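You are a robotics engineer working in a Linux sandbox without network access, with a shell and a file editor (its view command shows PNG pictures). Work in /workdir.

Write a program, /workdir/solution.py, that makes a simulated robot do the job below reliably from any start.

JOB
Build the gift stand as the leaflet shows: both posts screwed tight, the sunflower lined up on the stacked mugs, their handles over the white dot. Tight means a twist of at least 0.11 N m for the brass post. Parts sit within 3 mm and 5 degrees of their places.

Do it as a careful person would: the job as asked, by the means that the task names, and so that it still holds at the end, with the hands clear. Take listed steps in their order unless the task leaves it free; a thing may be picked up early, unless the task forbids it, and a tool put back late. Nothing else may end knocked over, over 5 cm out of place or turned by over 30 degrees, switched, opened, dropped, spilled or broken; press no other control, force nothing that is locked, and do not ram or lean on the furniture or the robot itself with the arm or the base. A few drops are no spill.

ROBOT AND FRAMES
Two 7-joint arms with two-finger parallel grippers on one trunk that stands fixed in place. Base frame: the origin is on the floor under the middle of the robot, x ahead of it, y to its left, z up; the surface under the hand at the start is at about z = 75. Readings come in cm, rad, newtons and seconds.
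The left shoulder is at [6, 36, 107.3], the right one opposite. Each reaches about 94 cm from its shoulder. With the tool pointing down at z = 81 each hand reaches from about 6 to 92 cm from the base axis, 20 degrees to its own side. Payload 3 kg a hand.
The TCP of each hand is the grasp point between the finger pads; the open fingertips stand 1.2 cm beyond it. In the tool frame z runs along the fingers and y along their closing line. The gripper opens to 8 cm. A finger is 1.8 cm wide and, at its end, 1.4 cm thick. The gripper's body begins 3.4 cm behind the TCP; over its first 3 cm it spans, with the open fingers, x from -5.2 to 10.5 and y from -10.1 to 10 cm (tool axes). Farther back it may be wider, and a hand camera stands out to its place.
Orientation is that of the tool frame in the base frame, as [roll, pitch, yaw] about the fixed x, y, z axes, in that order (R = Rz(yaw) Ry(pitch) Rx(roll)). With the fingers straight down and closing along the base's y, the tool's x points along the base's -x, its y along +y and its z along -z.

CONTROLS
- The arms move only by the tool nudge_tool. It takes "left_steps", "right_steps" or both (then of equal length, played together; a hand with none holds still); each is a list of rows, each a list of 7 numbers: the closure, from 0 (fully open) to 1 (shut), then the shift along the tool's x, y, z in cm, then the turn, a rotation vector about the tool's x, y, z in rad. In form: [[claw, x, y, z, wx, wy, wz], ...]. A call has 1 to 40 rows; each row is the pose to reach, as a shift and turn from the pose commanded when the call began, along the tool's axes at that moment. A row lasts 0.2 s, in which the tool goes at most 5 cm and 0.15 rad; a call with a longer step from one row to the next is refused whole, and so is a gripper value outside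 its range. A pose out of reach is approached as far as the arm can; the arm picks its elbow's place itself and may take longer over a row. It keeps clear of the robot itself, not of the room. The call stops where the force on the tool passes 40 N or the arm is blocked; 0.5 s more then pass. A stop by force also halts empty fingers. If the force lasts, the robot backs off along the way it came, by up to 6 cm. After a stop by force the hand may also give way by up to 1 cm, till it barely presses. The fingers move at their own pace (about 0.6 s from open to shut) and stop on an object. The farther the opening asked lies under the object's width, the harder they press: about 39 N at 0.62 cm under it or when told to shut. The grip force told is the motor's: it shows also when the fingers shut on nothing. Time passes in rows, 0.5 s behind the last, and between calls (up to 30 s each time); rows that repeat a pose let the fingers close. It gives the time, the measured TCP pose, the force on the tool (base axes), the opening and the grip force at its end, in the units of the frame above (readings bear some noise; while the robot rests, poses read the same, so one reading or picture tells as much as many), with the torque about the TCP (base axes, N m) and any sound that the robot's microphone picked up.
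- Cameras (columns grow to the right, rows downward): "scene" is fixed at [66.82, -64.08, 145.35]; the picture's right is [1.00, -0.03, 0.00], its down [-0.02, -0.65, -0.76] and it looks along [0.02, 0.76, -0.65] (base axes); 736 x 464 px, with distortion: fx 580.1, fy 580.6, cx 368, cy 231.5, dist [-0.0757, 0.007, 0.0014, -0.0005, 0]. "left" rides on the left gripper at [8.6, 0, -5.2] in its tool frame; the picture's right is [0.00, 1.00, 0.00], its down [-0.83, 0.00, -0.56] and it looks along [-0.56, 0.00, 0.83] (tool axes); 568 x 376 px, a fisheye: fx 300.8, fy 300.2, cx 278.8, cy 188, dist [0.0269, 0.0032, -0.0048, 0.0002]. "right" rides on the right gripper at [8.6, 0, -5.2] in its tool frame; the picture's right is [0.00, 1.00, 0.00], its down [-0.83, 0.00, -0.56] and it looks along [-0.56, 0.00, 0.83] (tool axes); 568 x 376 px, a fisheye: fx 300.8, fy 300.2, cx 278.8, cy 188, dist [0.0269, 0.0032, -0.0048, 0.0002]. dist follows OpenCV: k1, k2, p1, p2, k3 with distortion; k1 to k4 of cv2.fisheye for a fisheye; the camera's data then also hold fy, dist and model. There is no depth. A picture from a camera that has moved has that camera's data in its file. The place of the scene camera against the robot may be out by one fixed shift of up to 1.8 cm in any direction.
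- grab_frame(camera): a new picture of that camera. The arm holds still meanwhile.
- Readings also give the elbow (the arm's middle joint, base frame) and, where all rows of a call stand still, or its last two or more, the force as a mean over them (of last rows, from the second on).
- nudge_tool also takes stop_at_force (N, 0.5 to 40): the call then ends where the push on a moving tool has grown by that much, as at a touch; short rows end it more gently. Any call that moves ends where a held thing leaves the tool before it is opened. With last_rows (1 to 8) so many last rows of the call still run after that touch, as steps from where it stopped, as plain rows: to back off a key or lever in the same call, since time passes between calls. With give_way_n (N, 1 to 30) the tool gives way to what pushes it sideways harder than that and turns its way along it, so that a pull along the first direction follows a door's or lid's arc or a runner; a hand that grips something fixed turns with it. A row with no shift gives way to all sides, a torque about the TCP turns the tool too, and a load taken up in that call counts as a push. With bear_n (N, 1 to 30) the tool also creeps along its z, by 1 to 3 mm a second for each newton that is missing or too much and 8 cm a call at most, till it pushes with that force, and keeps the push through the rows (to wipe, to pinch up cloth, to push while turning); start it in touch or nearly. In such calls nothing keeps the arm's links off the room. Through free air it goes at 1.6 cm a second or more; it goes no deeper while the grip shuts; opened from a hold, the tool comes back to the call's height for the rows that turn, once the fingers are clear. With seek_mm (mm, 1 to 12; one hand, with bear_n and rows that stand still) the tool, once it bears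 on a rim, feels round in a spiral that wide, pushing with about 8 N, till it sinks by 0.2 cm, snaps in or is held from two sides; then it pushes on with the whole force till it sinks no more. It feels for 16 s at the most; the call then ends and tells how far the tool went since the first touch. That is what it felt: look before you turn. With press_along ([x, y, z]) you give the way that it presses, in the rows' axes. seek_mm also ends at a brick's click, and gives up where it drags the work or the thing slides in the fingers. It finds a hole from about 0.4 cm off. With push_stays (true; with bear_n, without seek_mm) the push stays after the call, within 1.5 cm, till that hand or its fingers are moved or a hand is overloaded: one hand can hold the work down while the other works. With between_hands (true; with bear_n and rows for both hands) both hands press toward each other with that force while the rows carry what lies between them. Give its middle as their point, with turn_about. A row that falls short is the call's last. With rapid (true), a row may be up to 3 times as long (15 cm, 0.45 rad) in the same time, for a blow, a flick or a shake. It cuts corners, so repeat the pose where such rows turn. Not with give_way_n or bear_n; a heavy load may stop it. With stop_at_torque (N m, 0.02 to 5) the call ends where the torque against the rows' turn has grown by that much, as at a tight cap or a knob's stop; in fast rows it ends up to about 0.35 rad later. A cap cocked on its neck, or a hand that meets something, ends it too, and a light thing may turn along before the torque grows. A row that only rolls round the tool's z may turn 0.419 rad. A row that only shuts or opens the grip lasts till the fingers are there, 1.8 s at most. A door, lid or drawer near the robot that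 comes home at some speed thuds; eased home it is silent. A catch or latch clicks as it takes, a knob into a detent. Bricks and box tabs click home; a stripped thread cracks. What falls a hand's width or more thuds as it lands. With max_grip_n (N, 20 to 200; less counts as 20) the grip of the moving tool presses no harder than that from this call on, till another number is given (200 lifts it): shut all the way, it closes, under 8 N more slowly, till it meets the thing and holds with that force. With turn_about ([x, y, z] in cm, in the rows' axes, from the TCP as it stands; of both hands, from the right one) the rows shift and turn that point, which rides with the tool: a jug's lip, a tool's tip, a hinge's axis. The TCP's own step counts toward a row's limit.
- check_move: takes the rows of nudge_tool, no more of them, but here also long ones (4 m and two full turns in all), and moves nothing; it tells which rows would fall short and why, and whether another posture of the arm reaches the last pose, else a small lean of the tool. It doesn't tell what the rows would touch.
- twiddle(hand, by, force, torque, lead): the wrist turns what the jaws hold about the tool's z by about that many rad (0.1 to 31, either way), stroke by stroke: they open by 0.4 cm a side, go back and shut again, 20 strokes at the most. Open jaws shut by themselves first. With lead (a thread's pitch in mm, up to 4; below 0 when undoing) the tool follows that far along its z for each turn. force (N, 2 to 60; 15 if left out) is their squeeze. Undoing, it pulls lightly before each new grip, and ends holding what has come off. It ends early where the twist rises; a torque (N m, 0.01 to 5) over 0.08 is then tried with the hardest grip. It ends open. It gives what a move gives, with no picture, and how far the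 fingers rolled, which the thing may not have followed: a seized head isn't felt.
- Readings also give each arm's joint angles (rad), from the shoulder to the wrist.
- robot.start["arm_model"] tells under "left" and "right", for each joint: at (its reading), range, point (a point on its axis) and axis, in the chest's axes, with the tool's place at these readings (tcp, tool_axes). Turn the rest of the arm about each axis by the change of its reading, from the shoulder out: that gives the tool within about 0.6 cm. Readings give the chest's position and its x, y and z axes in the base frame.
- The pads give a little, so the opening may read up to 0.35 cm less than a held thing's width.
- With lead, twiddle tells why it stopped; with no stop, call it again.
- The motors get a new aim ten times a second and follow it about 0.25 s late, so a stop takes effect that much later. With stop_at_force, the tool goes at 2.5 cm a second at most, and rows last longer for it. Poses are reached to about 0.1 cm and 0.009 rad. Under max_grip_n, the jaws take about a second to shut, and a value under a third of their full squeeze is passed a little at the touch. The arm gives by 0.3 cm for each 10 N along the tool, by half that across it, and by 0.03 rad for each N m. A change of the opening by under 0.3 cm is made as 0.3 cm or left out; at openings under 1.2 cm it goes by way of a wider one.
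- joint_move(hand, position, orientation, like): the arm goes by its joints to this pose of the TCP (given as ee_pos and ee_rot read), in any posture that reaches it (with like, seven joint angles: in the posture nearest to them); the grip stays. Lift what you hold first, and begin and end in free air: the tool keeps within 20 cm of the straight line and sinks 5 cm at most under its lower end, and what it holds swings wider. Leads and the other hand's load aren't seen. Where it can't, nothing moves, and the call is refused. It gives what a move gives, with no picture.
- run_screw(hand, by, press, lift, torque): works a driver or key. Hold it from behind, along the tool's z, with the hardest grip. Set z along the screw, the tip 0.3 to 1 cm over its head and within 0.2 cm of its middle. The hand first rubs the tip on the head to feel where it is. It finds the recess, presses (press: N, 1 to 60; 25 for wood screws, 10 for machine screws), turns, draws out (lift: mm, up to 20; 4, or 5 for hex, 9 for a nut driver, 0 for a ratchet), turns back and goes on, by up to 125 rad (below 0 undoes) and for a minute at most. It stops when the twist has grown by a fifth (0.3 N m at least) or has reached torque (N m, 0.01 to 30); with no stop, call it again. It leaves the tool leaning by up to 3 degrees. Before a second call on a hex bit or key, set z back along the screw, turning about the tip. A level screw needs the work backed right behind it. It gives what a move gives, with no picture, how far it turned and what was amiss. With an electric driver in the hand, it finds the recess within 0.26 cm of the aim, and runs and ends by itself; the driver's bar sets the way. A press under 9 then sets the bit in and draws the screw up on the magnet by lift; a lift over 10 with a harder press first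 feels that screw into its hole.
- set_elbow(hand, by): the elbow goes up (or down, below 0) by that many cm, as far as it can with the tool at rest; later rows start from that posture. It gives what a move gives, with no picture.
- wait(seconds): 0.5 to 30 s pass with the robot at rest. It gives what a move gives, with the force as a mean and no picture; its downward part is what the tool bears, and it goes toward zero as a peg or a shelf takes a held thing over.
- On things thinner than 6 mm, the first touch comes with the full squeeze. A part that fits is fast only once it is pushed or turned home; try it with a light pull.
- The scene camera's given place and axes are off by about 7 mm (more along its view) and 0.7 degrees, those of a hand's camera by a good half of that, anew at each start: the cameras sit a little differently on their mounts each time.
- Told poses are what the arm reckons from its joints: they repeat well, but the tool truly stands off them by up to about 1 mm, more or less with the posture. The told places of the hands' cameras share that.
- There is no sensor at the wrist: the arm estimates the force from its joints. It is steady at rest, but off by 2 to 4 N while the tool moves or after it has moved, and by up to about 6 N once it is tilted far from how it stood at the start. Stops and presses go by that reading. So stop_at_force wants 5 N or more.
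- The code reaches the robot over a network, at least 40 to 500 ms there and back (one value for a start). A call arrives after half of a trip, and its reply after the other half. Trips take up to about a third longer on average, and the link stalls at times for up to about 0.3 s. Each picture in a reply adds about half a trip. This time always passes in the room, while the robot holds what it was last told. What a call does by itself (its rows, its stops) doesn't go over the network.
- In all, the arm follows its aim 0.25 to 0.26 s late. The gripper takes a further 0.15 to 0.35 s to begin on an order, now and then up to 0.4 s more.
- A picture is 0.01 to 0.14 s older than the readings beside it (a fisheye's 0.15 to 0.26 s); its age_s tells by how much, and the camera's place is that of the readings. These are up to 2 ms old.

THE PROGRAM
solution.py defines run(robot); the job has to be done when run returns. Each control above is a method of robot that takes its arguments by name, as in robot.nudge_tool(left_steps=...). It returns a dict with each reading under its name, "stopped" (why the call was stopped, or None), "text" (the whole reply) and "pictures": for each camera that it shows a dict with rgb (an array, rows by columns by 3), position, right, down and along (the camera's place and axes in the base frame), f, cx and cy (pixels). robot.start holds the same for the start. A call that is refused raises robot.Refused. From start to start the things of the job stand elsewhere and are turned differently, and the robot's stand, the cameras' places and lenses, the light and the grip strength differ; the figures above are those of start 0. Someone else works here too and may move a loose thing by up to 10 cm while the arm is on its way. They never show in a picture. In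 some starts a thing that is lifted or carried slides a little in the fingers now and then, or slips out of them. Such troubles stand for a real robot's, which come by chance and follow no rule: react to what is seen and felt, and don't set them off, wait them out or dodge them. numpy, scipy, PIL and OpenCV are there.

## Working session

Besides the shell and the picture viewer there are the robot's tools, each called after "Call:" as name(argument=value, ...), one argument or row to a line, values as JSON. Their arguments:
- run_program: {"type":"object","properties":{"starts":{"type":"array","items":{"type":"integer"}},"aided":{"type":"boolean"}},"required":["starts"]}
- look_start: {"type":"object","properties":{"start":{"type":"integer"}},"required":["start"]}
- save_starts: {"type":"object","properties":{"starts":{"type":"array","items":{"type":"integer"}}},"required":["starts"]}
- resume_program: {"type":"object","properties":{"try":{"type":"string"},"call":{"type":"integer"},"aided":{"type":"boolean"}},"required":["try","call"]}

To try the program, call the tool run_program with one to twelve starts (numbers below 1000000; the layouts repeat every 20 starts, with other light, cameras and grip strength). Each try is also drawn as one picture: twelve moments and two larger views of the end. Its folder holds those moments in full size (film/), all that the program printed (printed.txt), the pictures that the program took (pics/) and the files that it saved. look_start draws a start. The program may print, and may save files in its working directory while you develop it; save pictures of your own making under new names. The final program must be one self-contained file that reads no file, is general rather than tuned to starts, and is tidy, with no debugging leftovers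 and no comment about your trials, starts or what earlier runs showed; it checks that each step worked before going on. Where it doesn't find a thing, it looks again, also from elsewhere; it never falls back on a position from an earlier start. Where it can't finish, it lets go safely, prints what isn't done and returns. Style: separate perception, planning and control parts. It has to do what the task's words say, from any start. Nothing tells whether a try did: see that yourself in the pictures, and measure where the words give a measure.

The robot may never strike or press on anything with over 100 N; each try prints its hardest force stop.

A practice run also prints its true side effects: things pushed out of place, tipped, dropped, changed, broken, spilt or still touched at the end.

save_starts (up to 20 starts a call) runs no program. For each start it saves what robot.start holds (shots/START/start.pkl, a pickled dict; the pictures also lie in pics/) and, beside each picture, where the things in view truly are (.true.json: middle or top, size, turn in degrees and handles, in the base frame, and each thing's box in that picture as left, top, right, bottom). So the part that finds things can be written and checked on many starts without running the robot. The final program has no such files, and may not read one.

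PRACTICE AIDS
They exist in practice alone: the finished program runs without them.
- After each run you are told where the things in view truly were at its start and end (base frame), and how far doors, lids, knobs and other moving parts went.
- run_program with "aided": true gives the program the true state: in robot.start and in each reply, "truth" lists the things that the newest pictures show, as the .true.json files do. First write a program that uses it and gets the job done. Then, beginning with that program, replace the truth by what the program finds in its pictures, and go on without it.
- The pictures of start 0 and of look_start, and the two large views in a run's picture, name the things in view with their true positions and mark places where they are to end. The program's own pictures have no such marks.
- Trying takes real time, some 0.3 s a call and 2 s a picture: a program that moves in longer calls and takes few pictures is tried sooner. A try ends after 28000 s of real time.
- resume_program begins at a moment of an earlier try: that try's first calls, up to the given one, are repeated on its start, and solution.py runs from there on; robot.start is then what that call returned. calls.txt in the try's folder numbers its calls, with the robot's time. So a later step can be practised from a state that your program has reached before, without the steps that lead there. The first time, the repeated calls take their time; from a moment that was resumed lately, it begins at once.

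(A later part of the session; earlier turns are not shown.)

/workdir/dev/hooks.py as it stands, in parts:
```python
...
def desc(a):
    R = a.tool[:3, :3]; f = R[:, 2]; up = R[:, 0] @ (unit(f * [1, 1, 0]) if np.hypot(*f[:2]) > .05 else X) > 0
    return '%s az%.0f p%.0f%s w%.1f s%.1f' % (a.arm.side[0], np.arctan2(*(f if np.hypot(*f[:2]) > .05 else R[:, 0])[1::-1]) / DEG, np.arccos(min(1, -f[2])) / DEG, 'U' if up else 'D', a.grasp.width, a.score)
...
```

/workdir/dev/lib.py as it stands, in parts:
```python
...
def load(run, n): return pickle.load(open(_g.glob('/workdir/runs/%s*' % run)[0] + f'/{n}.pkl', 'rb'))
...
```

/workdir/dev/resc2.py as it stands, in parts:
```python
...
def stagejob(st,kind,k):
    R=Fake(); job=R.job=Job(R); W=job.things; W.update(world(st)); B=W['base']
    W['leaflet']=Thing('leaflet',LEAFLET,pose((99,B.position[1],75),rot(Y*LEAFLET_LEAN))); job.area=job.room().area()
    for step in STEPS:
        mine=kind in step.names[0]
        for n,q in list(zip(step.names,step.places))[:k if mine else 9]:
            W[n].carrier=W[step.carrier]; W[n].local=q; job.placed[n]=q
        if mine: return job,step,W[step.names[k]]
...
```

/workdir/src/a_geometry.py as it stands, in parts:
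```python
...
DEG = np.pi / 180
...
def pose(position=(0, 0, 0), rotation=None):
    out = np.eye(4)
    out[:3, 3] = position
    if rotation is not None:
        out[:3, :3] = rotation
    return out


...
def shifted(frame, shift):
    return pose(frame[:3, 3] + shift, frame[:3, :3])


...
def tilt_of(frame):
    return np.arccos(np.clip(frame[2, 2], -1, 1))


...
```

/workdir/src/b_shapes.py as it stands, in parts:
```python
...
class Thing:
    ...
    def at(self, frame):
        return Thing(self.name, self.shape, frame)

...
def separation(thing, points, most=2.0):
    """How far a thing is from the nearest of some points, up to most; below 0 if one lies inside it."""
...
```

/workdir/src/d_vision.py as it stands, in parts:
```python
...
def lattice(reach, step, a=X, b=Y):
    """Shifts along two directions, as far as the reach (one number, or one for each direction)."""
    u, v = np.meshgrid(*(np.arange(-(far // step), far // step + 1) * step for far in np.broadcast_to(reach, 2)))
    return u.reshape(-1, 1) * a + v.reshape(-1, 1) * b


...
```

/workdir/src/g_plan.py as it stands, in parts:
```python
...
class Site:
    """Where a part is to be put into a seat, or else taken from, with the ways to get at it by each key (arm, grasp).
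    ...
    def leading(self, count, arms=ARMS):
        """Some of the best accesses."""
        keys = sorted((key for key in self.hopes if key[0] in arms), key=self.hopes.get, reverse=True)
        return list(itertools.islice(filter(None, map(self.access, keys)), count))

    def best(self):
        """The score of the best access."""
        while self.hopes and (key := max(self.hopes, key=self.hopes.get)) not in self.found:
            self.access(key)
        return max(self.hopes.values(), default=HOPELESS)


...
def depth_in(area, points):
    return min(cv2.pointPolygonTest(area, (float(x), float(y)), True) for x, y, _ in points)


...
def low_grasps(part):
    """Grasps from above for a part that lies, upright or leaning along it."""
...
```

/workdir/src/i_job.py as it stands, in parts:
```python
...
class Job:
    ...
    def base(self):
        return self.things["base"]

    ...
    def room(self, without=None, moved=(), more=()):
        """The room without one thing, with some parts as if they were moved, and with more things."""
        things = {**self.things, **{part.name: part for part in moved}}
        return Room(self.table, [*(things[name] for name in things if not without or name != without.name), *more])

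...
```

Call:
resume_program(
  try="034_start100",
  call=573,
  aided=true,
)

```text
start 100: the program ran to its end; ended at 1692 s after 242 calls; force stops 1, the hardest at 40 N; side effects: none; picture: runs/036_start100/film.png
truly, at the start (base frame, cm): green stacking mug middle [78.1, 27.3, 77.5], turned 169.0 degrees; teal stacking mug middle [65.2, 9.7, 77.5], turned -80.0 degrees; blue stacking mug middle [89.7, 26.5, 77.5], turned 25.0 degrees; orange stacking mug middle [67.3, 23.1, 77.5], turned -113.0 degrees; bamboo bar middle [71.5, 3.5, 76.8], turned -90.0 degrees; sunflower coaster middle [63.2, 0.9, 78.9], turned 90.0 degrees; mocha spoon middle [64.9, -17.0, 80.6], turned -90.0 degrees; sunflower coaster middle [63.2, -2.4, 78.9], turned 90.0 degrees; mocha spoon middle [68.2, -17.0, 80.6], turned -90.0 degrees; sunflower coaster middle [63.2, -5.7, 78.9], turned 90.0 degrees; mocha spoon middle [71.5, -17.0, 80.6], turned -90.0 degrees; sunflower coaster middle [63.2, -8.9, 78.9], turned -90.0 degrees; mocha spoon middle [74.8, -17.0, 80.6], turned -90.0 degrees; brass post middle [81.8, -17.0, 85.7], turned -90.0 degrees; brass post middle [88.6, -17.0, 85.7], turned -90.0 degrees; cream tape roll middle [64.2, -30.7, 75.9], turned -90.0 degrees
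truly, at the end (base frame, cm): green stacking mug middle [80.7, 2.7, 79.0], turned -92.0 degrees; teal stacking mug middle [80.7, 2.7, 83.5], turned -90.0 degrees; blue stacking mug middle [80.8, 2.7, 88.0], turned -91.0 degrees; orange stacking mug middle [80.8, 2.8, 92.5], turned -91.0 degrees; bamboo bar middle [71.5, 3.5, 76.8], turned -90.0 degrees; sunflower coaster middle [80.6, -7.2, 79.3], turned -89.0 degrees; mocha spoon middle [64.9, -17.0, 80.6], turned -90.0 degrees; sunflower coaster middle [80.5, 14.3, 79.3], turned -90.0 degrees; mocha spoon middle [68.2, -17.0, 80.6], turned -90.0 degrees; sunflower coaster middle [80.5, 11.1, 79.3], turned 177.0 degrees; mocha spoon middle [71.5, -17.0, 80.6], turned -90.0 degrees; sunflower coaster middle [80.6, -4.2, 79.3], turned 90.0 degrees; mocha spoon middle [74.8, -17.0, 80.6], turned -90.0 degrees; brass post middle [85.7, 8.6, 87.3], turned -135.0 degrees; brass post middle [85.7, -1.4, 87.3], turned -59.0 degrees; slate stand base middle [82.1, 3.5, 76.6], turned -90.0 degrees
#619 FIND coaster 4 True [66. -7. 77.] tilt 90 None
#629 MISHAP the fingers did not get hold of the coaster 4
#674 FIND coaster 4 True [66. -7. 77.] tilt 90 None
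#683 RESCUE coaster 4 True
#690 MISHAP the coaster 4 slipped out of the fingers
#735 FIND coaster 4 True [66. -3. 77.] tilt 86 None
#744 RESCUE coaster 4 True
#782 DELIVERED
SystemError('dev stop')
calls 815 time 1692.1 cpu 201
```

```bash
cd /workdir; grep -v "^#[0-9]* [0-9]*s     [lr] 1[0-9] c0.0[0-3]  " runs/036_start100/log.txt | sed -n '1,400p' | awk -F'[# ]' '($2>=619 && $2<=631) || ($2>=674 && $2<=692) || $2>=735' | cut -c1-250 | sed 's/T \[[^]]*\] //'
```

```text
#619 1271s carrier post rack 0.91 [ 85.23 -16.94  74.98   0.     0.     0.16] moved [-0.01  0.03 -0.    0.14] [array([ 0.02,  0.01, -0.01]), array([-0.03, -0.  ,  0.04]), array([-0.  ,  0.02,  0.03]), array([ 0.04, -0.03, -0.01]), array([ 0.05, -0.  
#619 1271s carrier spoon rack 0.69 [ 69.91 -17.    75.     0.     0.     0.15] moved [-0.01  0.01  0.02  0.17] [array([-0.01, -0.01,  0.04]), array([-0.03, -0.01,  0.1 ]), array([ 0.  , -0.01,  0.05]), array([ 0.01, -0.06, -0.05]), array([ 0.03, -0.0
#619 1271s carrier coaster rack 0.69 [63.24 -4.05 74.97  0.    0.    0.2 ] moved [ 0.01 -0.19 -0.04  0.13] [array([ 0.01, -0.01, -0.04]), array([-0.03, -0.03, -0.03]), array([-0.05, -0.03, -0.05]), array([-0.14, -0.02, -0.09]), array([ 0.05, -0.08, -
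#619 1271s carrier base 0.71 [82.12  3.54 76.88  0.    0.    0.42] moved [ 0.    0.02 -0.09  0.13] [array([-0.02,  0.02, -0.02]), array([ 0.02,  0.01, -0.02]), array([ 0.02,  0.02, -0.02]), array([-0.02, -0.05,  0.03]), array([ 0.04, -0.08, -0.06]), 
#619 1271s contest [-209, -209, -206, -187, -187, -200, -209]
#619 1271s seated coaster 4 0.12 off [-0.17 -0.03  0.25  2.65 -0.11  0.28] TRUE [65.9, -6.5, 76.8] yaw 95.0 tilt 180 z [76.6, 77.1]
#619 1271s contest [-161, -161, -182, -132, -160, -127, -211]
#619 1271s seated coaster 4 0.22 off [ 0.    0.25 -0.04 -6.88  0.11 -0.44] TRUE [65.9, -6.5, 76.8] yaw 95.0 tilt 180 z [76.6, 77.1]
#619 1271s contest [-141, -141, -159, -161, -167, -164, -148]
#619 1271s seated coaster 4 0.20 off [-0.03 -0.04 -0.13  0.02 -0.08 -0.35] TRUE [65.9, -6.5, 76.8] yaw 95.0 tilt 180 z [76.6, 77.1]
#619 1271s contest [-163, -163, -146, -216, -149, -181, -221]
#619 1271s seated coaster 4 0.17 off [-0.02 -0.3  -0.37  3.45  0.02 -0.07] TRUE [65.9, -6.5, 76.8] yaw 95.0 tilt 180 z [76.6, 77.1]
#619 1271s contest [-171, -171, -214, -161, -213, -157, -193]
#619 1271s seated coaster 4 0.12 off [ 0.01  0.17 -0.09 -1.83  0.   -0.05] TRUE [80.6, -4.2, 79.3] yaw 90.0 tilt 93 z [75.8, 82.8]
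#619 1271s FIND coaster 4 True [62.38 -6.82 76.8  67.16 72.88 72.89] tilt 90 None TRUE [65.9, -6.5, 76.8] yaw 95.0 tilt 180 z [76.6, 77.1] cpu 49
#619 1271s found []
#619 1271s STEP coaster 1 cpu 49
#619 1271s RESCUE coaster 4
#619 1271s approach coaster 4 l az5 p45U w7.0 s1.2
#621 1306s     l 20 c0.00  [59.97, -7.06, 81.98] F [-0.6, 1.2, 2.8] w 7.76 J [ 0.4  0.7  0.4  1.8 -1.7  0.7 -1. ] E5 
#623 1307s contest [45, 45, 45, 38]
#623 1307s resting coaster 4 0.97 [62.31 -6.77 76.79 67.13 72.92 72.93] moved [ 0.06 -0.01 -0.07  0.    0.05 -0.  ] TRUE [65.9, -6.5, 76.8] yaw 95.0 tilt 180 z [76.6, 77.1]
#624 1309s     l 1 c0.00  [59.99, -7.02, 82.0] F [-0.2, 1.1, 2.7] w 7.76 J [ 0.4  0.7  0.4  1.8 -1.7  0.7 -1. ] E5 
#625 1312s     l 11 c0.00 {'stop_at_force': 8.0} [63.53, -6.69, 78.48] F [0.1, 0.3, 0.3] w 7.76 J [ 0.4  0.9  0.3  1.7 -1.7  0.7 -1. ] E5 
#626 1314s     l 10 c0.00 {'stop_at_force': 6.0} [63.52, -6.69, 78.09] F [-0.6, 1.6, 4.8] w 7.76 J [ 0.4  0.9  0.3  1.7 -1.7  0.7 -1. ] E5 
#627 1315s     l 1 c1.00  [63.5, -6.89, 78.08] F [1.7, 1.5, 1.3] w 7.33 J [ 0.4  0.9  0.3  1.7 -1.7  0.7 -1. ] E5 stopped in row 1 (left hand): the force on the tool passed its limit at 40 N (the readings are from after the stop
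#628 1317s     l 1 c0.00  [63.52, -6.88, 78.06] F [1.2, 1.8, 1.2] w 8.0 J [ 0.4  0.9  0.3  1.7 -1.7  0.7 -1. ] E5 
#629 1319s     l 11 c0.00 {'stop_at_force': 10.0} [59.99, -7.16, 81.59] F [2.3, 1.7, 1.3] w 8.0 J [ 0.4  0.7  0.4  1.8 -1.7  0.7 -1. ] E5 
#629 1319s MISHAP the fingers did not get hold of the coaster 4
#630 1322s     l 11 c0.00 {'stop_at_force': 10.0} [60.0, -7.25, 86.58] F [0.7, -0.1, 2.1] w 8.0 J [ 0.4  0.6  0.4  1.9 -1.6  0.7 -1.1] E5 
#630 1322s back_off [-0. -0.  5.]
#630 1322s SEARCH 0 cpu 53
#674 1383s carrier post rack 0.90 [ 85.25 -16.95  74.98   0.     0.     0.06] moved [ 0.02 -0.    0.   -0.1 ] [array([ 0.03, -0.03, -0.01]), array([-0.  , -0.01,  0.01]), array([0.03, 0.03, 0.  ]), array([ 0.05,  0.01, -0.01]), array([-0.01,  0.01, -
#674 1383s carrier spoon rack 0.69 [ 69.93 -16.98  75.01   0.     0.     0.12] moved [ 0.01  0.02  0.01 -0.03] [array([ 0.05, -0.03,  0.04]), array([-0.02, -0.  ,  0.06]), array([ 0.01, -0.02,  0.05]), array([ 0.01, -0.02, -0.01]), array([-0.02,  0.0
#674 1383s carrier coaster rack 0.70 [63.26 -4.09 74.96  0.    0.    0.13] moved [ 0.02 -0.04 -0.01 -0.07] [array([ 0.04, -0.04,  0.02]), array([-0.01, -0.03, -0.01]), array([-0.02, -0.03,  0.02]), array([-0.19,  0.01, -0.08]), array([ 0.01, -0.11, -
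#674 1383s carrier base 0.72 [82.15  3.55 76.89  0.    0.    0.42] moved [ 0.03  0.01  0.01 -0.  ] [array([ 0.02, -0.01, -0.02]), array([ 0.01, -0.03, -0.07]), array([ 0.04, -0.02,  0.01]), array([ 0.01, -0.01,  0.04]), array([ 0.01, -0.04, -0.07]), 
#674 1383s contest [-185, -185, -178, -197, -182, -188, -203]
#674 1383s seated coaster 4 0.15 off [-0.08 -0.09  0.2   3.43 -0.07  0.3 ] TRUE [65.8, -6.8, 76.8] yaw 97.0 tilt 180 z [76.6, 77.1]
#674 1383s contest [-176, -176, -186, -142, -173, -153, -187]
#674 1383s seated coaster 4 0.19 off [-0.03  0.14  0.08 -6.35 -0.06 -1.27] TRUE [65.8, -6.8, 76.8] yaw 97.0 tilt 180 z [76.6, 77.1]
#674 1383s contest [-153, -153, -155, -152, -184, -161, -150]
#674 1383s seated coaster 4 0.18 off [-0.07 -0.01  0.02  0.11 -0.12 -0.61] TRUE [65.8, -6.8, 76.8] yaw 97.0 tilt 180 z [76.6, 77.1]
#674 1383s contest [-147, -147, -136, -222, -149, -183, -215]
#674 1383s seated coaster 4 0.19 off [-0.05 -0.31 -0.47  3.7   0.02  0.02] TRUE [65.8, -6.8, 76.8] yaw 97.0 tilt 180 z [76.6, 77.1]
#674 1383s contest [-157, -157, -211, -151, -221, -164, -201]
#674 1383s seated coaster 4 0.15 off [ 0.05  0.18 -0.11 -1.93  0.04 -0.11] TRUE [80.6, -4.2, 79.3] yaw 90.0 tilt 93 z [75.8, 82.8]
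#674 1383s FIND coaster 4 True [62.38 -7.19 76.8  66.04 74.07 74.31] tilt 90 None TRUE [65.8, -6.8, 76.8] yaw 97.0 tilt 180 z [76.6, 77.1] cpu 109
#674 1383s found []
#674 1383s STEP coaster 1 cpu 109
#674 1383s RESCUE coaster 4
#674 1383s approach coaster 4 l az7 p45U w7.0 s0.8
#676 1418s     l 20 c0.00  [60.04, -7.48, 81.98] F [2.3, 1.0, 1.4] w 8.0 J [ 0.2  0.8  0.6  1.8 -1.8  0.9 -1. ] E10 
#678 1420s contest [45, 45, 43, 44]
#678 1420s resting coaster 4 0.97 [62.27 -7.17 76.8  66.01 74.11 74.35] moved [ 0.04 -0.01 -0.11  0.    0.05  0.  ] TRUE [65.8, -6.8, 76.8] yaw 97.0 tilt 180 z [76.6, 77.1]
#679 1422s     l 1 c0.00  [59.93, -7.5, 82.0] F [2.1, 1.6, 1.7] w 8.0 J [ 0.2  0.8  0.6  1.8 -1.8  0.9 -1. ] E10 
#680 1424s     l 11 c0.00 {'stop_at_force': 8.0} [63.41, -7.05, 78.45] F [0.4, 0.3, 0.5] w 8.0 J [ 0.2  0.9  0.6  1.7 -1.8  0.9 -1. ] E10 
#681 1427s     l 10 c0.00 {'stop_at_force': 6.0} [63.4, -7.03, 78.07] F [0.4, 1.3, 2.8] w 8.0 J [ 0.2  1.   0.6  1.7 -1.8  0.9 -1. ] E10 stopped in row 10 (left hand): force
#682 1429s     l 1 c1.00  [63.41, -6.98, 78.1] F [0.9, 2.8, 1.3] w 6.9 J [ 0.2  1.   0.6  1.7 -1.8  0.9 -1. ] E10 
#682 1429s seized coaster 4 left 6.9 TRUE [65.8, -6.7, 76.9] yaw 97.0 tilt 180 z [76.6, 77.1]
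#683 1431s     l 8 c1.00 {'stop_at_force': 15.0} [63.41, -7.0, 81.58] F [1.9, 1.7, 0.3] w 6.9 J [ 0.2  0.9  0.6  1.7 -1.8  0.9 -1.1] E10 
#683 1431s DELIVER coaster 4 left cpu 113
#686 1433s contest [77, 78, 87, 83, 78]
#686 1433s held coaster 4 0.86 [62.29 -7.13 80.22 65.67 74.54 74.01] moved [ 0.01 -0.04  0.03  0.16 -0.07 -0.38] TRUE [65.8, -6.7, 80.3] yaw 97.0 tilt 180 z [80.1, 80.6]
#688 1443s     l 20 c1.00  [63.69, -3.84, 93.3] F [0.3, 1.7, 0.1] w 6.9 J [-0.2  0.7  0.9  1.9 -1.3  0.4  0.2] E15 
#689 1447s     l 16 c1.00  [64.03, -0.74, 96.02] F [0.7, 1.7, 2.0] w 6.9 J [-0.6  0.9  1.2  2.  -0.5  0.2  1. ] E23 
#690 1448s     l 12 c1.00  [64.04, -0.0, 96.65] F [0.4, 0.7, 1.7] w 1.91 J [-0.6  1.   1.2  2.  -0.4  0.3  1.3] E24 stopped in row 4 (left hand): the held thing left the tool; the commanded pose is now the measured one heard: t
#690 1448s MISHAP the coaster 4 slipped out of the fingers
#691 1451s     l 11 c1.00 {'stop_at_force': 10.0} [64.02, 0.06, 101.6] F [0.3, 1.5, 0.0] w 0.0 J [-0.7  0.9  1.3  2.  -0.3  0.4  1.3] E23 
#691 1451s back_off [ 0. -0.  5.]
#691 1451s SEARCH 0 cpu 118
#735 1516s carrier post rack 0.89 [ 85.27 -16.95  74.98   0.     0.     0.07] moved [0.02 0.   0.   0.01] [array([ 0.02, -0.  , -0.01]), array([-0.06, -0.03,  0.07]), array([ 0.03,  0.01, -0.02]), array([ 0.04, -0.02, -0.  ]), array([-0.01,  0.03, -0
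#735 1516s carrier spoon rack 0.70 [ 69.94 -16.97  75.01   0.     0.     0.11] moved [ 0.01  0.02  0.   -0.  ] [array([-0.01, -0.03,  0.02]), array([-0.08, -0.03,  0.1 ]), array([ 0.03, -0.01,  0.06]), array([ 0.05, -0.05, -0.03]), array([-0.03,  0.0
#735 1516s carrier coaster rack 0.72 [63.28 -4.06 74.91  0.    0.    0.13] moved [ 0.01  0.03 -0.05 -0.  ] [array([ 0.05, -0.04, -0.09]), array([-0.07, -0.09, -0.03]), array([-0.06, -0.05, -0.05]), array([-0.17, -0.  , -0.14]), array([-0.04, -0.13, -
#735 1516s carrier base 0.71 [82.17  3.54 76.88  0.    0.    0.4 ] moved [ 0.02 -0.01 -0.01 -0.02] [array([ 0.02,  0.01, -0.04]), array([-0.02, -0.04, -0.01]), array([ 0.04, -0.03, -0.02]), array([-0.02, -0.05,  0.07]), array([-0.05, -0.05, -0.03]), 
#735 1516s contest [-210, -210, -188, -180, -186, -174, -207]
#735 1516s seated coaster 4 0.15 off [-0.04  0.38  0.1  -5.85  0.01 -0.14] TRUE [66.4, -3.4, 77.3] yaw -45.0 tilt 175 z [76.6, 78.0]
#735 1516s contest [-122, -122, -167, -132, -147, -116, -193]
#735 1516s seated coaster 4 0.22 off [ 0.02  0.12 -0.46 -2.86  0.02 -0.39] TRUE [66.4, -3.4, 77.3] yaw -45.0 tilt 175 z [76.6, 78.0]
#735 1516s contest [-160, -160, -173, -163, -203, -203, -165]
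#735 1516s seated coaster 4 0.17 off [-0.05  0.01 -0.08 -0.5  -0.06 -0.02] TRUE [66.4, -3.4, 77.3] yaw -45.0 tilt 175 z [76.6, 78.0]
#735 1516s contest [-199, -199, -188, -212, -188, -183, -225]
#735 1516s seated coaster 4 0.12 off [ 0.05 -0.15 -0.22  3.32  0.06  0.4 ] TRUE [66.4, -3.4, 77.3] yaw -45.0 tilt 175 z [76.6, 78.0]
#735 1516s contest [-164, -164, -211, -157, -202, -156, -190]
#735 1516s seated coaster 4 0.13 off [ 0.13  0.18 -0.15 -1.89  0.08 -0.15] TRUE [80.6, -4.2, 79.3] yaw 90.0 tilt 93 z [75.8, 82.8]
#735 1516s FIND coaster 4 True [ 63.99  -5.94  76.98  36.3   97.28 100.88] tilt 86 None TRUE [66.4, -3.4, 77.3] yaw -45.0 tilt 175 z [76.6, 78.0] cpu 175
#735 1516s found []
#735 1516s STEP coaster 1 cpu 175
#735 1516s RESCUE coaster 4
#735 1516s approach coaster 4 r az-34 p19U w7.0 s1.8
#739 1552s contest [51, 51, 51, 51]
#739 1552s resting coaster 4 0.85 [ 63.91  -5.79  76.98  36.28  97.29 100.9 ] moved [ 0.16  0.01  0.05 -0.    0.02  0.  ] TRUE [66.4, -3.4, 77.3] yaw -45.0 tilt 175 z [76.6, 78.0]
#740 1553s     r 1 c0.00  [64.84, -2.31, 83.33] F [0.5, -2.2, 1.3] w 8.0 J [ 0.2  0.7  0.4  1.7 -0.9  0.8 -1.2] E6 
#741 1556s     r 11 c0.00 {'stop_at_force': 8.0} [66.21, -3.26, 78.67] F [-2.0, 0.8, 1.8] w 8.0 J [ 0.2  0.8  0.4  1.7 -0.9  0.7 -1.2] E6 
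#742 1559s     r 10 c0.00 {'stop_at_force': 6.0} [66.22, -3.22, 78.46] F [-2.7, 1.4, 2.2] w 8.0 J [ 0.2  0.8  0.4  1.7 -0.9  0.7 -1.2] E6 stopped in row 10 (right hand): force
#743 1560s     r 1 c1.00  [66.22, -3.25, 78.44] F [-2.4, 1.7, 1.5] w 6.9 J [ 0.2  0.8  0.4  1.7 -0.9  0.7 -1.2] E6 
#743 1560s seized coaster 4 right 6.9 TRUE [66.4, -3.4, 77.3] yaw -45.0 tilt 175 z [76.6, 78.0]
#744 1562s     r 7 c1.00 {'stop_at_force': 15.0} [66.19, -3.3, 81.42] F [-2.7, 0.9, 0.1] w 6.9 J [ 0.2  0.8  0.4  1.7 -0.9  0.7 -1.2] E6 
#744 1562s DELIVER coaster 4 right cpu 180
#747 1564s contest [71, 73, 72, 73, -12]
#747 1564s held coaster 4 0.74 [ 63.87  -5.81  79.96  36.5   97.34 101.31] moved [ 0.01 -0.    0.   -0.3   0.19  0.34] TRUE [66.4, -3.5, 80.3] yaw -45.0 tilt 175 z [79.5, 81.0]
#749 1572s     r 17 c1.00  [64.82, 4.8, 91.76] F [0.2, -2.0, 1.6] w 6.9 J [ 0.   0.7  0.6  1.8 -0.   0.5 -0. ] E9 
#750 1574s     r 11 c1.00  [64.09, 9.5, 97.84] F [-1.2, -2.6, 3.4] w 6.9 J [-0.   0.7  0.7  1.7  0.5  0.5  0.6] E10 
#750 1574s approach coaster 4 l az-74 p57D w0.5 s2.4
#751 1576s     l 1 c0.82  [45.95, 40.95, 106.0] F [1.6, 0.3, 0.6] w 1.44 J [ 0.3 -0.5 -0.4  2.5 -0.2  1.  -2.6] E5 
#753 1581s     l 18 c0.82  [57.28, 23.79, 102.79] F [0.4, 1.4, 0.7] w 1.44 J [ 0.4 -0.1 -0.3  2.4  1.   0.8 -1.5] E1 
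#754 1583s     l 8 c0.82  [61.65, 17.17, 101.49] F [0.7, 2.5, 0.7] w 1.44 J [ 0.4  0.1 -0.3  2.2  1.4  0.9 -1. ] E1 
#758 1586s contest [55, 56, 56, -7, 55]
#758 1586s held coaster 4 0.76 [  67.25    8.43   96.39   80.21  -72.12 -124.29] moved [ 0.08  0.02  0.06 -0.46 -0.04  0.21] TRUE [64.2, 10.2, 97.0] yaw 148.0 tilt 141 z [94.1, 99.8]
#759 1588s     l 1 c0.82  [61.63, 17.17, 101.5] F [0.4, 0.7, 0.6] w 1.44 J [ 0.4  0.1 -0.3  2.2  1.4  0.9 -1. ] E1 
#760 1591s     l 10 c0.82 {'stop_at_force': 8.0} [62.77, 13.08, 98.83] F [-1.3, 1.2, 2.9] w 1.44 J [ 0.4  0.2 -0.2  2.2  1.5  0.9 -1. ] E1 
#761 1592s     l 1 c1.00  [62.79, 13.11, 98.82] F [-0.3, 1.3, 3.3] w 0.47 J [ 0.4  0.2 -0.2  2.2  1.5  0.9 -1. ] E1 
#762 1594s     r 1 c0.00  [64.09, 9.49, 97.86] F [-1.4, -1.6, 4.8] w 8.0 J [-0.   0.7  0.7  1.7  0.5  0.5  0.6] E10 
#763 1596s     r 11 c0.00 {'stop_at_force': 10.0} [64.09, 6.0, 101.4] F [-0.4, -0.8, 1.2] w 8.0 J [-0.1  0.6  0.8  1.8  0.6  0.6  0.6] E9 
#763 1596s seized coaster 4 left 0.47 TRUE [64.2, 10.2, 97.0] yaw 148.0 tilt 141 z [94.2, 99.9]
#763 1596s put coaster 4 l az0 p45U w0.5 s1.9 [63.29 -9.01 75.31  0.    0.    0.13] w 0.47
#767 1607s     l 17 c1.00  [61.75, 0.49, 100.34] F [1.1, 1.9, 0.3] w 0.47 J [ 0.9  0.3 -0.2  2.2  0.9  0.  -2. ] E2 
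#768 1612s     l 20 c1.00  [61.01, -9.08, 86.47] F [-0.9, 0.6, 0.1] w 0.47 J [ 1.5  0.9 -0.9  1.9  0.   0.  -2.1] E18 
#770 1616s watch [ -8. -29.  10.]
#774 1619s carrier coaster rack 0.68 [63.15 -4.02 74.89  0.    0.    0.03] moved [-0.13  0.05 -0.02 -0.1 ] [array([-0.03, -0.16, -0.04])] TRUE [63.2, -9.1, 83.5] yaw 147.0 tilt 90 z [80.0, 87.0]
#774 1619s contest [48, 47, 46, 49, 46]
#774 1619s held coaster 4 0.76 [63.2  -9.17 79.89 -0.64 -0.32  0.11] moved [ 0.01 -0.05 -0.06 -0.49 -0.05  0.26] TRUE [63.2, -9.1, 83.5] yaw 147.0 tilt 90 z [80.0, 87.0]
#775 1624s     l 7 c1.00 {'stop_at_force': 6.0} [60.95, -8.99, 83.86] F [1.9, 0.4, 1.3] w 0.47 J [ 1.5  1.  -0.9  1.9  0.   0.  -2. ] E18 
#776 1627s     l 15 c1.00 {'stop_at_force': 6.0} [60.92, -9.04, 82.06] F [1.7, 0.2, 0.6] w 0.47 J [ 1.5  1.  -0.8  1.9  0.   0.  -2. ] E19 
#776 1627s lower True dz 0.14 F [1.7, 0.2, 0.6]
#777 1629s     l 1 c0.84  [60.92, -9.04, 82.06] F [1.6, 0.2, 0.8] w 1.25 J [ 1.5  1.  -0.8  1.9  0.   0.  -2. ] E19 
#778 1632s     l 11 c0.84 {'stop_at_force': 10.0} [57.37, -8.95, 85.58] F [-1.0, 1.9, 0.2] w 1.25 J [ 1.6  0.9 -0.9  2.  -0.   0.  -2. ] E19 
#782 1635s carrier coaster rack 0.67 [63.13 -3.95 74.88  0.    0.    0.02] moved [-0.02  0.07 -0.02 -0.01] [array([ 0.13, -0.04, -0.  ])] TRUE [63.3, -9.0, 78.9] yaw 90.0 tilt 90 z [75.4, 82.4]
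#782 1635s contest [43, 44, 17, 29, 11, 17, -3]
#782 1635s seated coaster 4 0.75 off [-0.03 -0.06  0.13  0.15 -0.08  0.06] TRUE [63.3, -9.0, 78.9] yaw 90.0 tilt 90 z [75.4, 82.4]
#782 1635s STEP coaster 1 cpu 191
#782 1635s approach coaster 4 r az90 p20D w7.0 s2.0
#784 1641s     l 20 c0.84  [45.98, 41.0, 106.03] F [0.5, 0.4, 1.1] w 1.25 J [ 2.3  0.6 -2.5  2.5  0.4  1.1 -2.8] E12 
#786 1643s     l 2 c0.84  [46.0, 40.98, 106.04] F [0.6, 0.5, 1.2] w 1.25 J [ 2.3  0.6 -2.5  2.5  0.4  1.1 -2.8] E12 
#787 1648s UNTWIS[-0.103, -0.431, -0.021, 2.543, -0.007, 1.026, -2.421]
#789 1649s     l 2 c0.84  [46.0, 41.08, 106.0] F [2.9, 0.5, 1.0] w 1.25 J [-0.1 -0.4 -0.   2.5 -0.   1.  -2.4] E0 
#793 1654s carrier coaster rack 0.70 [63.35 -3.8  74.92  0.    0.   -0.45] moved [ 0.21  0.15  0.04 -0.47] [] TRUE [63.3, -9.0, 78.9] yaw 90.0 tilt 90 z [75.4, 82.4]
#793 1654s contest [44, 44, 44, 42, 11, 40, 42]
#793 1654s seated coaster 4 0.84 off [ 0.01 -0.05  0.01 -0.38 -0.03  0.06] TRUE [63.3, -9.0, 78.9] yaw 90.0 tilt 90 z [75.4, 82.4]
#794 1655s     r 1 c0.00  [63.29, -10.66, 86.27] F [-0.4, -3.9, 3.1] w 8.0 J [ 0.   0.5  0.4  2.   0.3  0.5 -1.5] E5 
#795 1658s     r 11 c0.00 {'stop_at_force': 8.0} [63.28, -9.02, 81.56] F [-1.7, -1.3, 2.4] w 8.0 J [ 0.1  0.6  0.3  2.   0.3  0.5 -1.5] E6 
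#796 1660s     r 1 c1.00  [63.28, -9.01, 81.56] F [-1.8, -1.4, 2.3] w 6.94 J [ 0.1  0.6  0.3  2.   0.3  0.5 -1.5] E6 
#796 1660s seized coaster 4 right 6.94 TRUE [63.3, -9.0, 78.9] yaw 92.0 tilt 90 z [75.4, 82.4]
#797 1662s     r 9 c1.00 {'stop_at_force': 15.0} [63.25, -9.01, 85.6] F [0.3, -1.1, 0.6] w 6.94 J [ 0.1  0.5  0.4  2.   0.3  0.5 -1.4] E5 
#797 1662s put coaster 4 r az90 p22D w7.0 s2.4 [80.65 -7.07 75.68  1.7   0.01  0.4 ] w 6.94
#799 1666s     r 9 c1.00  [80.57, -7.51, 85.92] F [-0.7, -3.3, 4.5] w 6.94 J [ 0.1  1.   0.3  1.1  0.1  1.  -1.4] E3 
#801 1671s     l 19 c0.84  [65.68, 1.41, 96.65] F [2.0, 1.9, 2.9] w 1.25 J [ 0.3  0.4  0.2  2.  -0.2  0.4  0.1] E2 
#802 1673s     l 1 c0.00  [65.69, 1.42, 96.66] F [2.4, 1.7, 2.9] w 7.96 J [ 0.3  0.4  0.2  2.  -0.2  0.4  0.1] E2 
#802 1673s watch [-24.  14.  15.]
#806 1676s carrier base 0.71 [82.14  3.72 76.98  0.    0.    0.45] moved [-0.03  0.17  0.1   0.05] [array([ 0.15,  0.  , -0.12])] TRUE [82.1, 3.5, 76.6] yaw -90.0 tilt 0 z [75.0, 78.2]
#806 1676s contest [88, 87, 86, 87, 89]
#806 1676s held coaster 4 0.84 [80.55 -7.14 79.86  1.56  0.13  0.23] moved [-0.03  0.    0.02 -0.04  0.1  -0.18] TRUE [80.5, -7.4, 83.3] yaw -80.0 tilt 92 z [79.7, 86.8]
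#807 1681s     r 7 c1.00 {'stop_at_force': 6.0} [80.66, -7.29, 83.43] F [-2.5, -0.9, 3.9] w 6.94 J [ 0.1  1.1  0.3  1.   0.1  0.9 -1.4] E3 
#808 1684s     r 14 c1.00 {'stop_at_force': 6.0} [80.65, -7.27, 81.99] F [-0.7, -0.3, 4.4] w 6.94 J [ 0.1  1.1  0.3  1.   0.1  0.9 -1.4] E3 
#808 1684s lower True dz 0.14 F [-0.7, -0.3, 4.4]
#809 1685s     r 1 c1.00  [80.63, -7.32, 81.99] F [0.2, 2.6, 3.7] w 6.94 J [ 0.1  1.1  0.3  1.   0.1  0.9 -1.4] E3 
#810 1686s     r 1 c0.03  [80.64, -7.45, 81.93] F [-1.8, -0.8, 2.7] w 7.76 J [ 0.1  1.1  0.3  1.   0.1  0.9 -1.4] E3 
#811 1689s     r 10 c0.03 {'stop_at_force': 10.0} [80.63, -9.35, 86.58] F [-1.4, 0.3, 2.9] w 7.76 J [ 0.1  1.   0.3  1.1  0.1  1.  -1.4] E3 
#815 1692s carrier base 0.68 [82.15  3.67 76.98  0.    0.    0.41] moved [ 0.01 -0.05 -0.   -0.04] [array([ 0.11,  0.02, -0.07])] TRUE [82.1, 3.5, 76.6] yaw -90.0 tilt 0 z [75.0, 78.2]
#815 1692s contest [53, 52, 53, 49, 55, -24, -26]
#815 1692s seated coaster 4 0.67 off [-0.   -0.18  0.07  2.58  0.    0.08] TRUE [80.6, -7.2, 79.3] yaw -89.0 tilt 93 z [75.8, 82.8]
#815 1692s STEP coaster 1 cpu 201
#815 1692s STEP bar cpu 201
#815 1692s Traceback (most recent call last):
SystemError: dev stop
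```

```bash
cd /workdir; ls -l --time-style=+%H:%M:%S runs/036_start100/*.pkl | awk '{print $6,$7}' | sed 's#runs/036_start100/##' | sort | awk 'NR%4==1' | tr '\n' ' '; echo; ls -l --time-style=+%H:%M:%S runs/034_start102/s*.pkl | awk '{print $6,$7}' | sed 's#runs/034_start102/##' | tr '\n' ' '; echo; grep STEP runs/034_start102/log.txt | tr '\n' ' '; ls -ld --time-style=+%H:%M:%S runs/03[2-6]*/log.txt runs/03[2-6]*/solution.py | awk '{print $6,$7}' | tail -30 | tr '\n' ' '
```

```text
21:52:43 s0573.pkl 21:53:21 v0592.pkl 21:54:06 v0616.pkl 21:55:51 s0630.pkl 21:56:26 v0647.pkl 21:57:04 v0666.pkl 21:59:11 v0685.pkl 22:00:04 v0700.pkl 22:00:56 v0724.pkl 22:02:11 s0735.pkl 22:03:52 v0756.pkl 22:05:28 v0780.pkl 22:06:33 v0804.pkl 22:07:13 s0815.pkl 
19:20:49 s0044.pkl 19:24:16 s0073.pkl 19:31:30 s0167.pkl 19:33:09 s0195.pkl 19:41:16 s0318.pkl 19:43:00 s0346.pkl 19:43:27 s0354.pkl 19:45:45 s0392.pkl 19:47:45 s0416.pkl 19:50:17 s0447.pkl 19:52:53 s0478.pkl 19:54:46 s0505.pkl 19:56:36 s0533.pkl 19:58:23 s0561.pkl 20:00:11 s0589.pkl 20:02:02 s0617.pkl 20:04:17 s0651.pkl 20:06:16 s0679.pkl 20:08:01 s0706.pkl 20:10:48 s0745.pkl 
#44 69s STEP post 1 cpu 94 #73 170s STEP post 1 cpu 110 #167 403s STEP post 1 cpu 113 #195 456s STEP post 1 cpu 119 #318 747s STEP green mug cpu 122 #346 802s STEP teal mug cpu 132 #392 875s STEP teal mug cpu 175 #416 947s STEP blue mug cpu 186 #447 1026s STEP blue mug cpu 205 #478 1103s STEP orange mug cpu 219 #505 1158s STEP coaster 1 cpu 232 #533 1218s STEP coaster 1 cpu 245 #561 1277s STEP coaster 1 cpu 257 #589 1335s STEP coaster 1 cpu 268 #617 1390s STEP bar cpu 279 #651 1460s STEP spoon 1 cpu 290 #679 1520s STEP spoon 1 cpu 299 #706 1576s STEP spoon 1 cpu 308 #745 1666s STEP spoon 1 cpu 329 16:46:36 runs/033_start96/log.txt 16:46:13 runs/033_start96/solution.py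 19:59:12 runs/034_start100/log.txt 19:12:27 runs/034_start100/solution.py 20:13:15 runs/034_start102/log.txt 19:11:05 runs/034_start102/solution.py 20:13:33 runs/034_start103/log.txt 19:11:04 runs/034_start103/solution.py 19:29:09 runs/034_start105/log.txt 19:11:49 runs/034_start105/solution.py 20:44:44 runs/034_start108/log.txt 19:12:30 runs/034_start108/solution.py 20:08:21 runs/034_start109/log.txt 19:11:47 runs/034_start109/solution.py 19:46:55 runs/034_start111/log.txt 19:11:49 runs/034_start111/solution.py 20:05:56 runs/034_start113/log.txt 19:11:05 runs/034_start113/solution.py 20:11:26 runs/034_start114/log.txt 19:11:45 runs/034_start114/solution.py 20:09:06 runs/034_start117/log.txt 19:12:30 runs/034_start117/solution.py 20:06:50 runs/034_start118/log.txt 19:12:25 runs/034_start118/solution.py 20:13:31 runs/034_start119/log.txt 19:11:04 runs/034_start119/solution.py 21:02:07 runs/035_start0/log.txt 21:01:10 runs/035_start0/solution.py 22:07:13 runs/036_start100/log.txt 21:21:30 runs/036_start100/solution.py 
```

```bash
cd /workdir; cat > dev/resc4.py <<'E'
from resc2 import *
L=[x for x in pickle.load(open('dev/landed.pkl','rb')) if tilt_of(x[2])>1.3 and x[2][2,3]>70 and x[1] in ('spoon','post')]
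for st,kind,f in L[int(sys.argv[1])::2]:
    job,step,p=stagejob(st,kind,3 if kind=='spoon' else 1); p.carrier=None; p.frame=f; t=time.time(); room=job.room(p); out=None; n=0
    s0=min(0,separation(p,room.points))
    for shift in sorted(lattice(15,1.0),key=np.linalg.norm):
        if all(separation(p.at(shifted(f,shift*a)),room.points)>s0-.15 for a in np.linspace(1,0,int(np.linalg.norm(shift))+1,endpoint=False)):
            there=p.at(shifted(f,shift)); n+=1
            if depth_in(job.area,[there.centre])<2: continue
            src=Site(room,there,grasps=list(low_grasps(there)),symmetries=[pose()])
            if src.best()>0.5: out=shift,desc(max(src.leading(8),key=lambda a:a.score)); break
    print(st,kind,(p.centre-job.base.position*(0,1,0)+3.5*Y).round(1),'az %.0f'%(np.arctan2(f[1,2],f[0,2])/DEG),'sep %.2f'%s0,n,'%.0fs'%(time.time()-t),out,flush=True)
E
(timeout 200 ./py dev/resc4.py 0 > /tmp/r1.txt 2>&1 & timeout 200 ./py dev/resc4.py 1 > /tmp/r2.txt 2>&1; wait; cat /tmp/r1.txt /tmp/r2.txt)
```

```text
3 spoon [83.6 -8.7 77.4] az 71 sep -0.03 1 0s (array([0., 0., 0.]), 'r az71 p22D 1.5')
6 spoon [ 76.8 -17.3  75.5] az -82 sep -0.03 1 0s (array([0., 0., 0.]), 'r az-82 p3U 1.0')
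9 spoon [ 79.1 -12.4  75.7] az 19 sep 0.00 17 2s (array([-1.,  2.,  0.]), 'r az19 p4D 1.4')
11 spoon [ 79.8 -13.   75.6] az -2 sep 0.00 27 4s (array([-3.,  1.,  0.]), 'l az178 p3D 1.4')
12 spoon [ 79.7 -11.1  75.6] az -3 sep 0.00 24 4s (array([-3.,  0.,  0.]), 'r az-3 p3D 1.3')
13 spoon [ 85.2 -13.6  75.6] az 4 sep 0.00 77 7s (array([-8.,  2.,  0.]), 'r az-176 p2D 1.4')
5 spoon [ 78.8 -18.9  75.6] az -70 sep 0.00 9 0s (array([-1.,  3.,  0.]), 'r az110 p14U 1.0')
8 spoon [ 70.6 -12.9  75.6] az 165 sep 0.00 5 1s (array([0., 1., 0.]), 'l az-15 p11U 1.6')
14 spoon [ 81.2 -12.9  75.6] az -11 sep 0.00 42 6s (array([-5.,  1.,  0.]), 'r az169 p3D 1.3')
18 spoon [ 80.5 -12.4  75.6] az 25 sep 0.00 14 1s (array([-2.,  1.,  0.]), 'r az25 p3D 1.2')
6 spoon [ 77.6 -11.2  75.6] az -18 sep 0.00 16 2s (array([-2.,  1.,  0.]), 'r az-18 p3D 1.4')
6 post [71.9 -6.1 77.9] az 123 sep -0.29 1 1s (array([0., 0., 0.]), 'r az123 p15D 1.3')
11 spoon [ 85.1 -10.8  78.2] az -90 sep -0.10 26 1s (array([-3.,  0.,  0.]), 'r az90 p43D 1.5')
11 post [ 87.7 -14.9  79.5] az -90 sep 0.00 32 1s (array([-3., -2., -0.]), 'r az90 p45U 0.8')
13 spoon [ 81.8 -10.2  75.6] az -1 sep -0.01 33 4s (array([-4.,  0.,  0.]), 'r az-1 p4D 1.1')
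13 post [68.7 -3.9 76. ] az 90 sep -0.03 6 3s None
8 spoon [ 80.6 -12.5  75.6] az 15 sep 0.00 26 3s (array([-3.,  2.,  0.]), 'r az-165 p1D 2.0')
14 spoon [ 81.1 -11.   75.6] az -1 sep 0.00 54 7s (array([-5.,  0.,  0.]), 'r az-1 p5D 1.3')
17 spoon [ 82.  -11.3  75.6] az 6 sep 0.00 34 3s (array([-4.,  0.,  0.]), 'r az6 p4D 1.1')
18 post [67.9 -7.3 77.1] az -39 sep -0.70 43 16s (array([3., 2., 0.]), 'r az-39 p18U 1.3')
```

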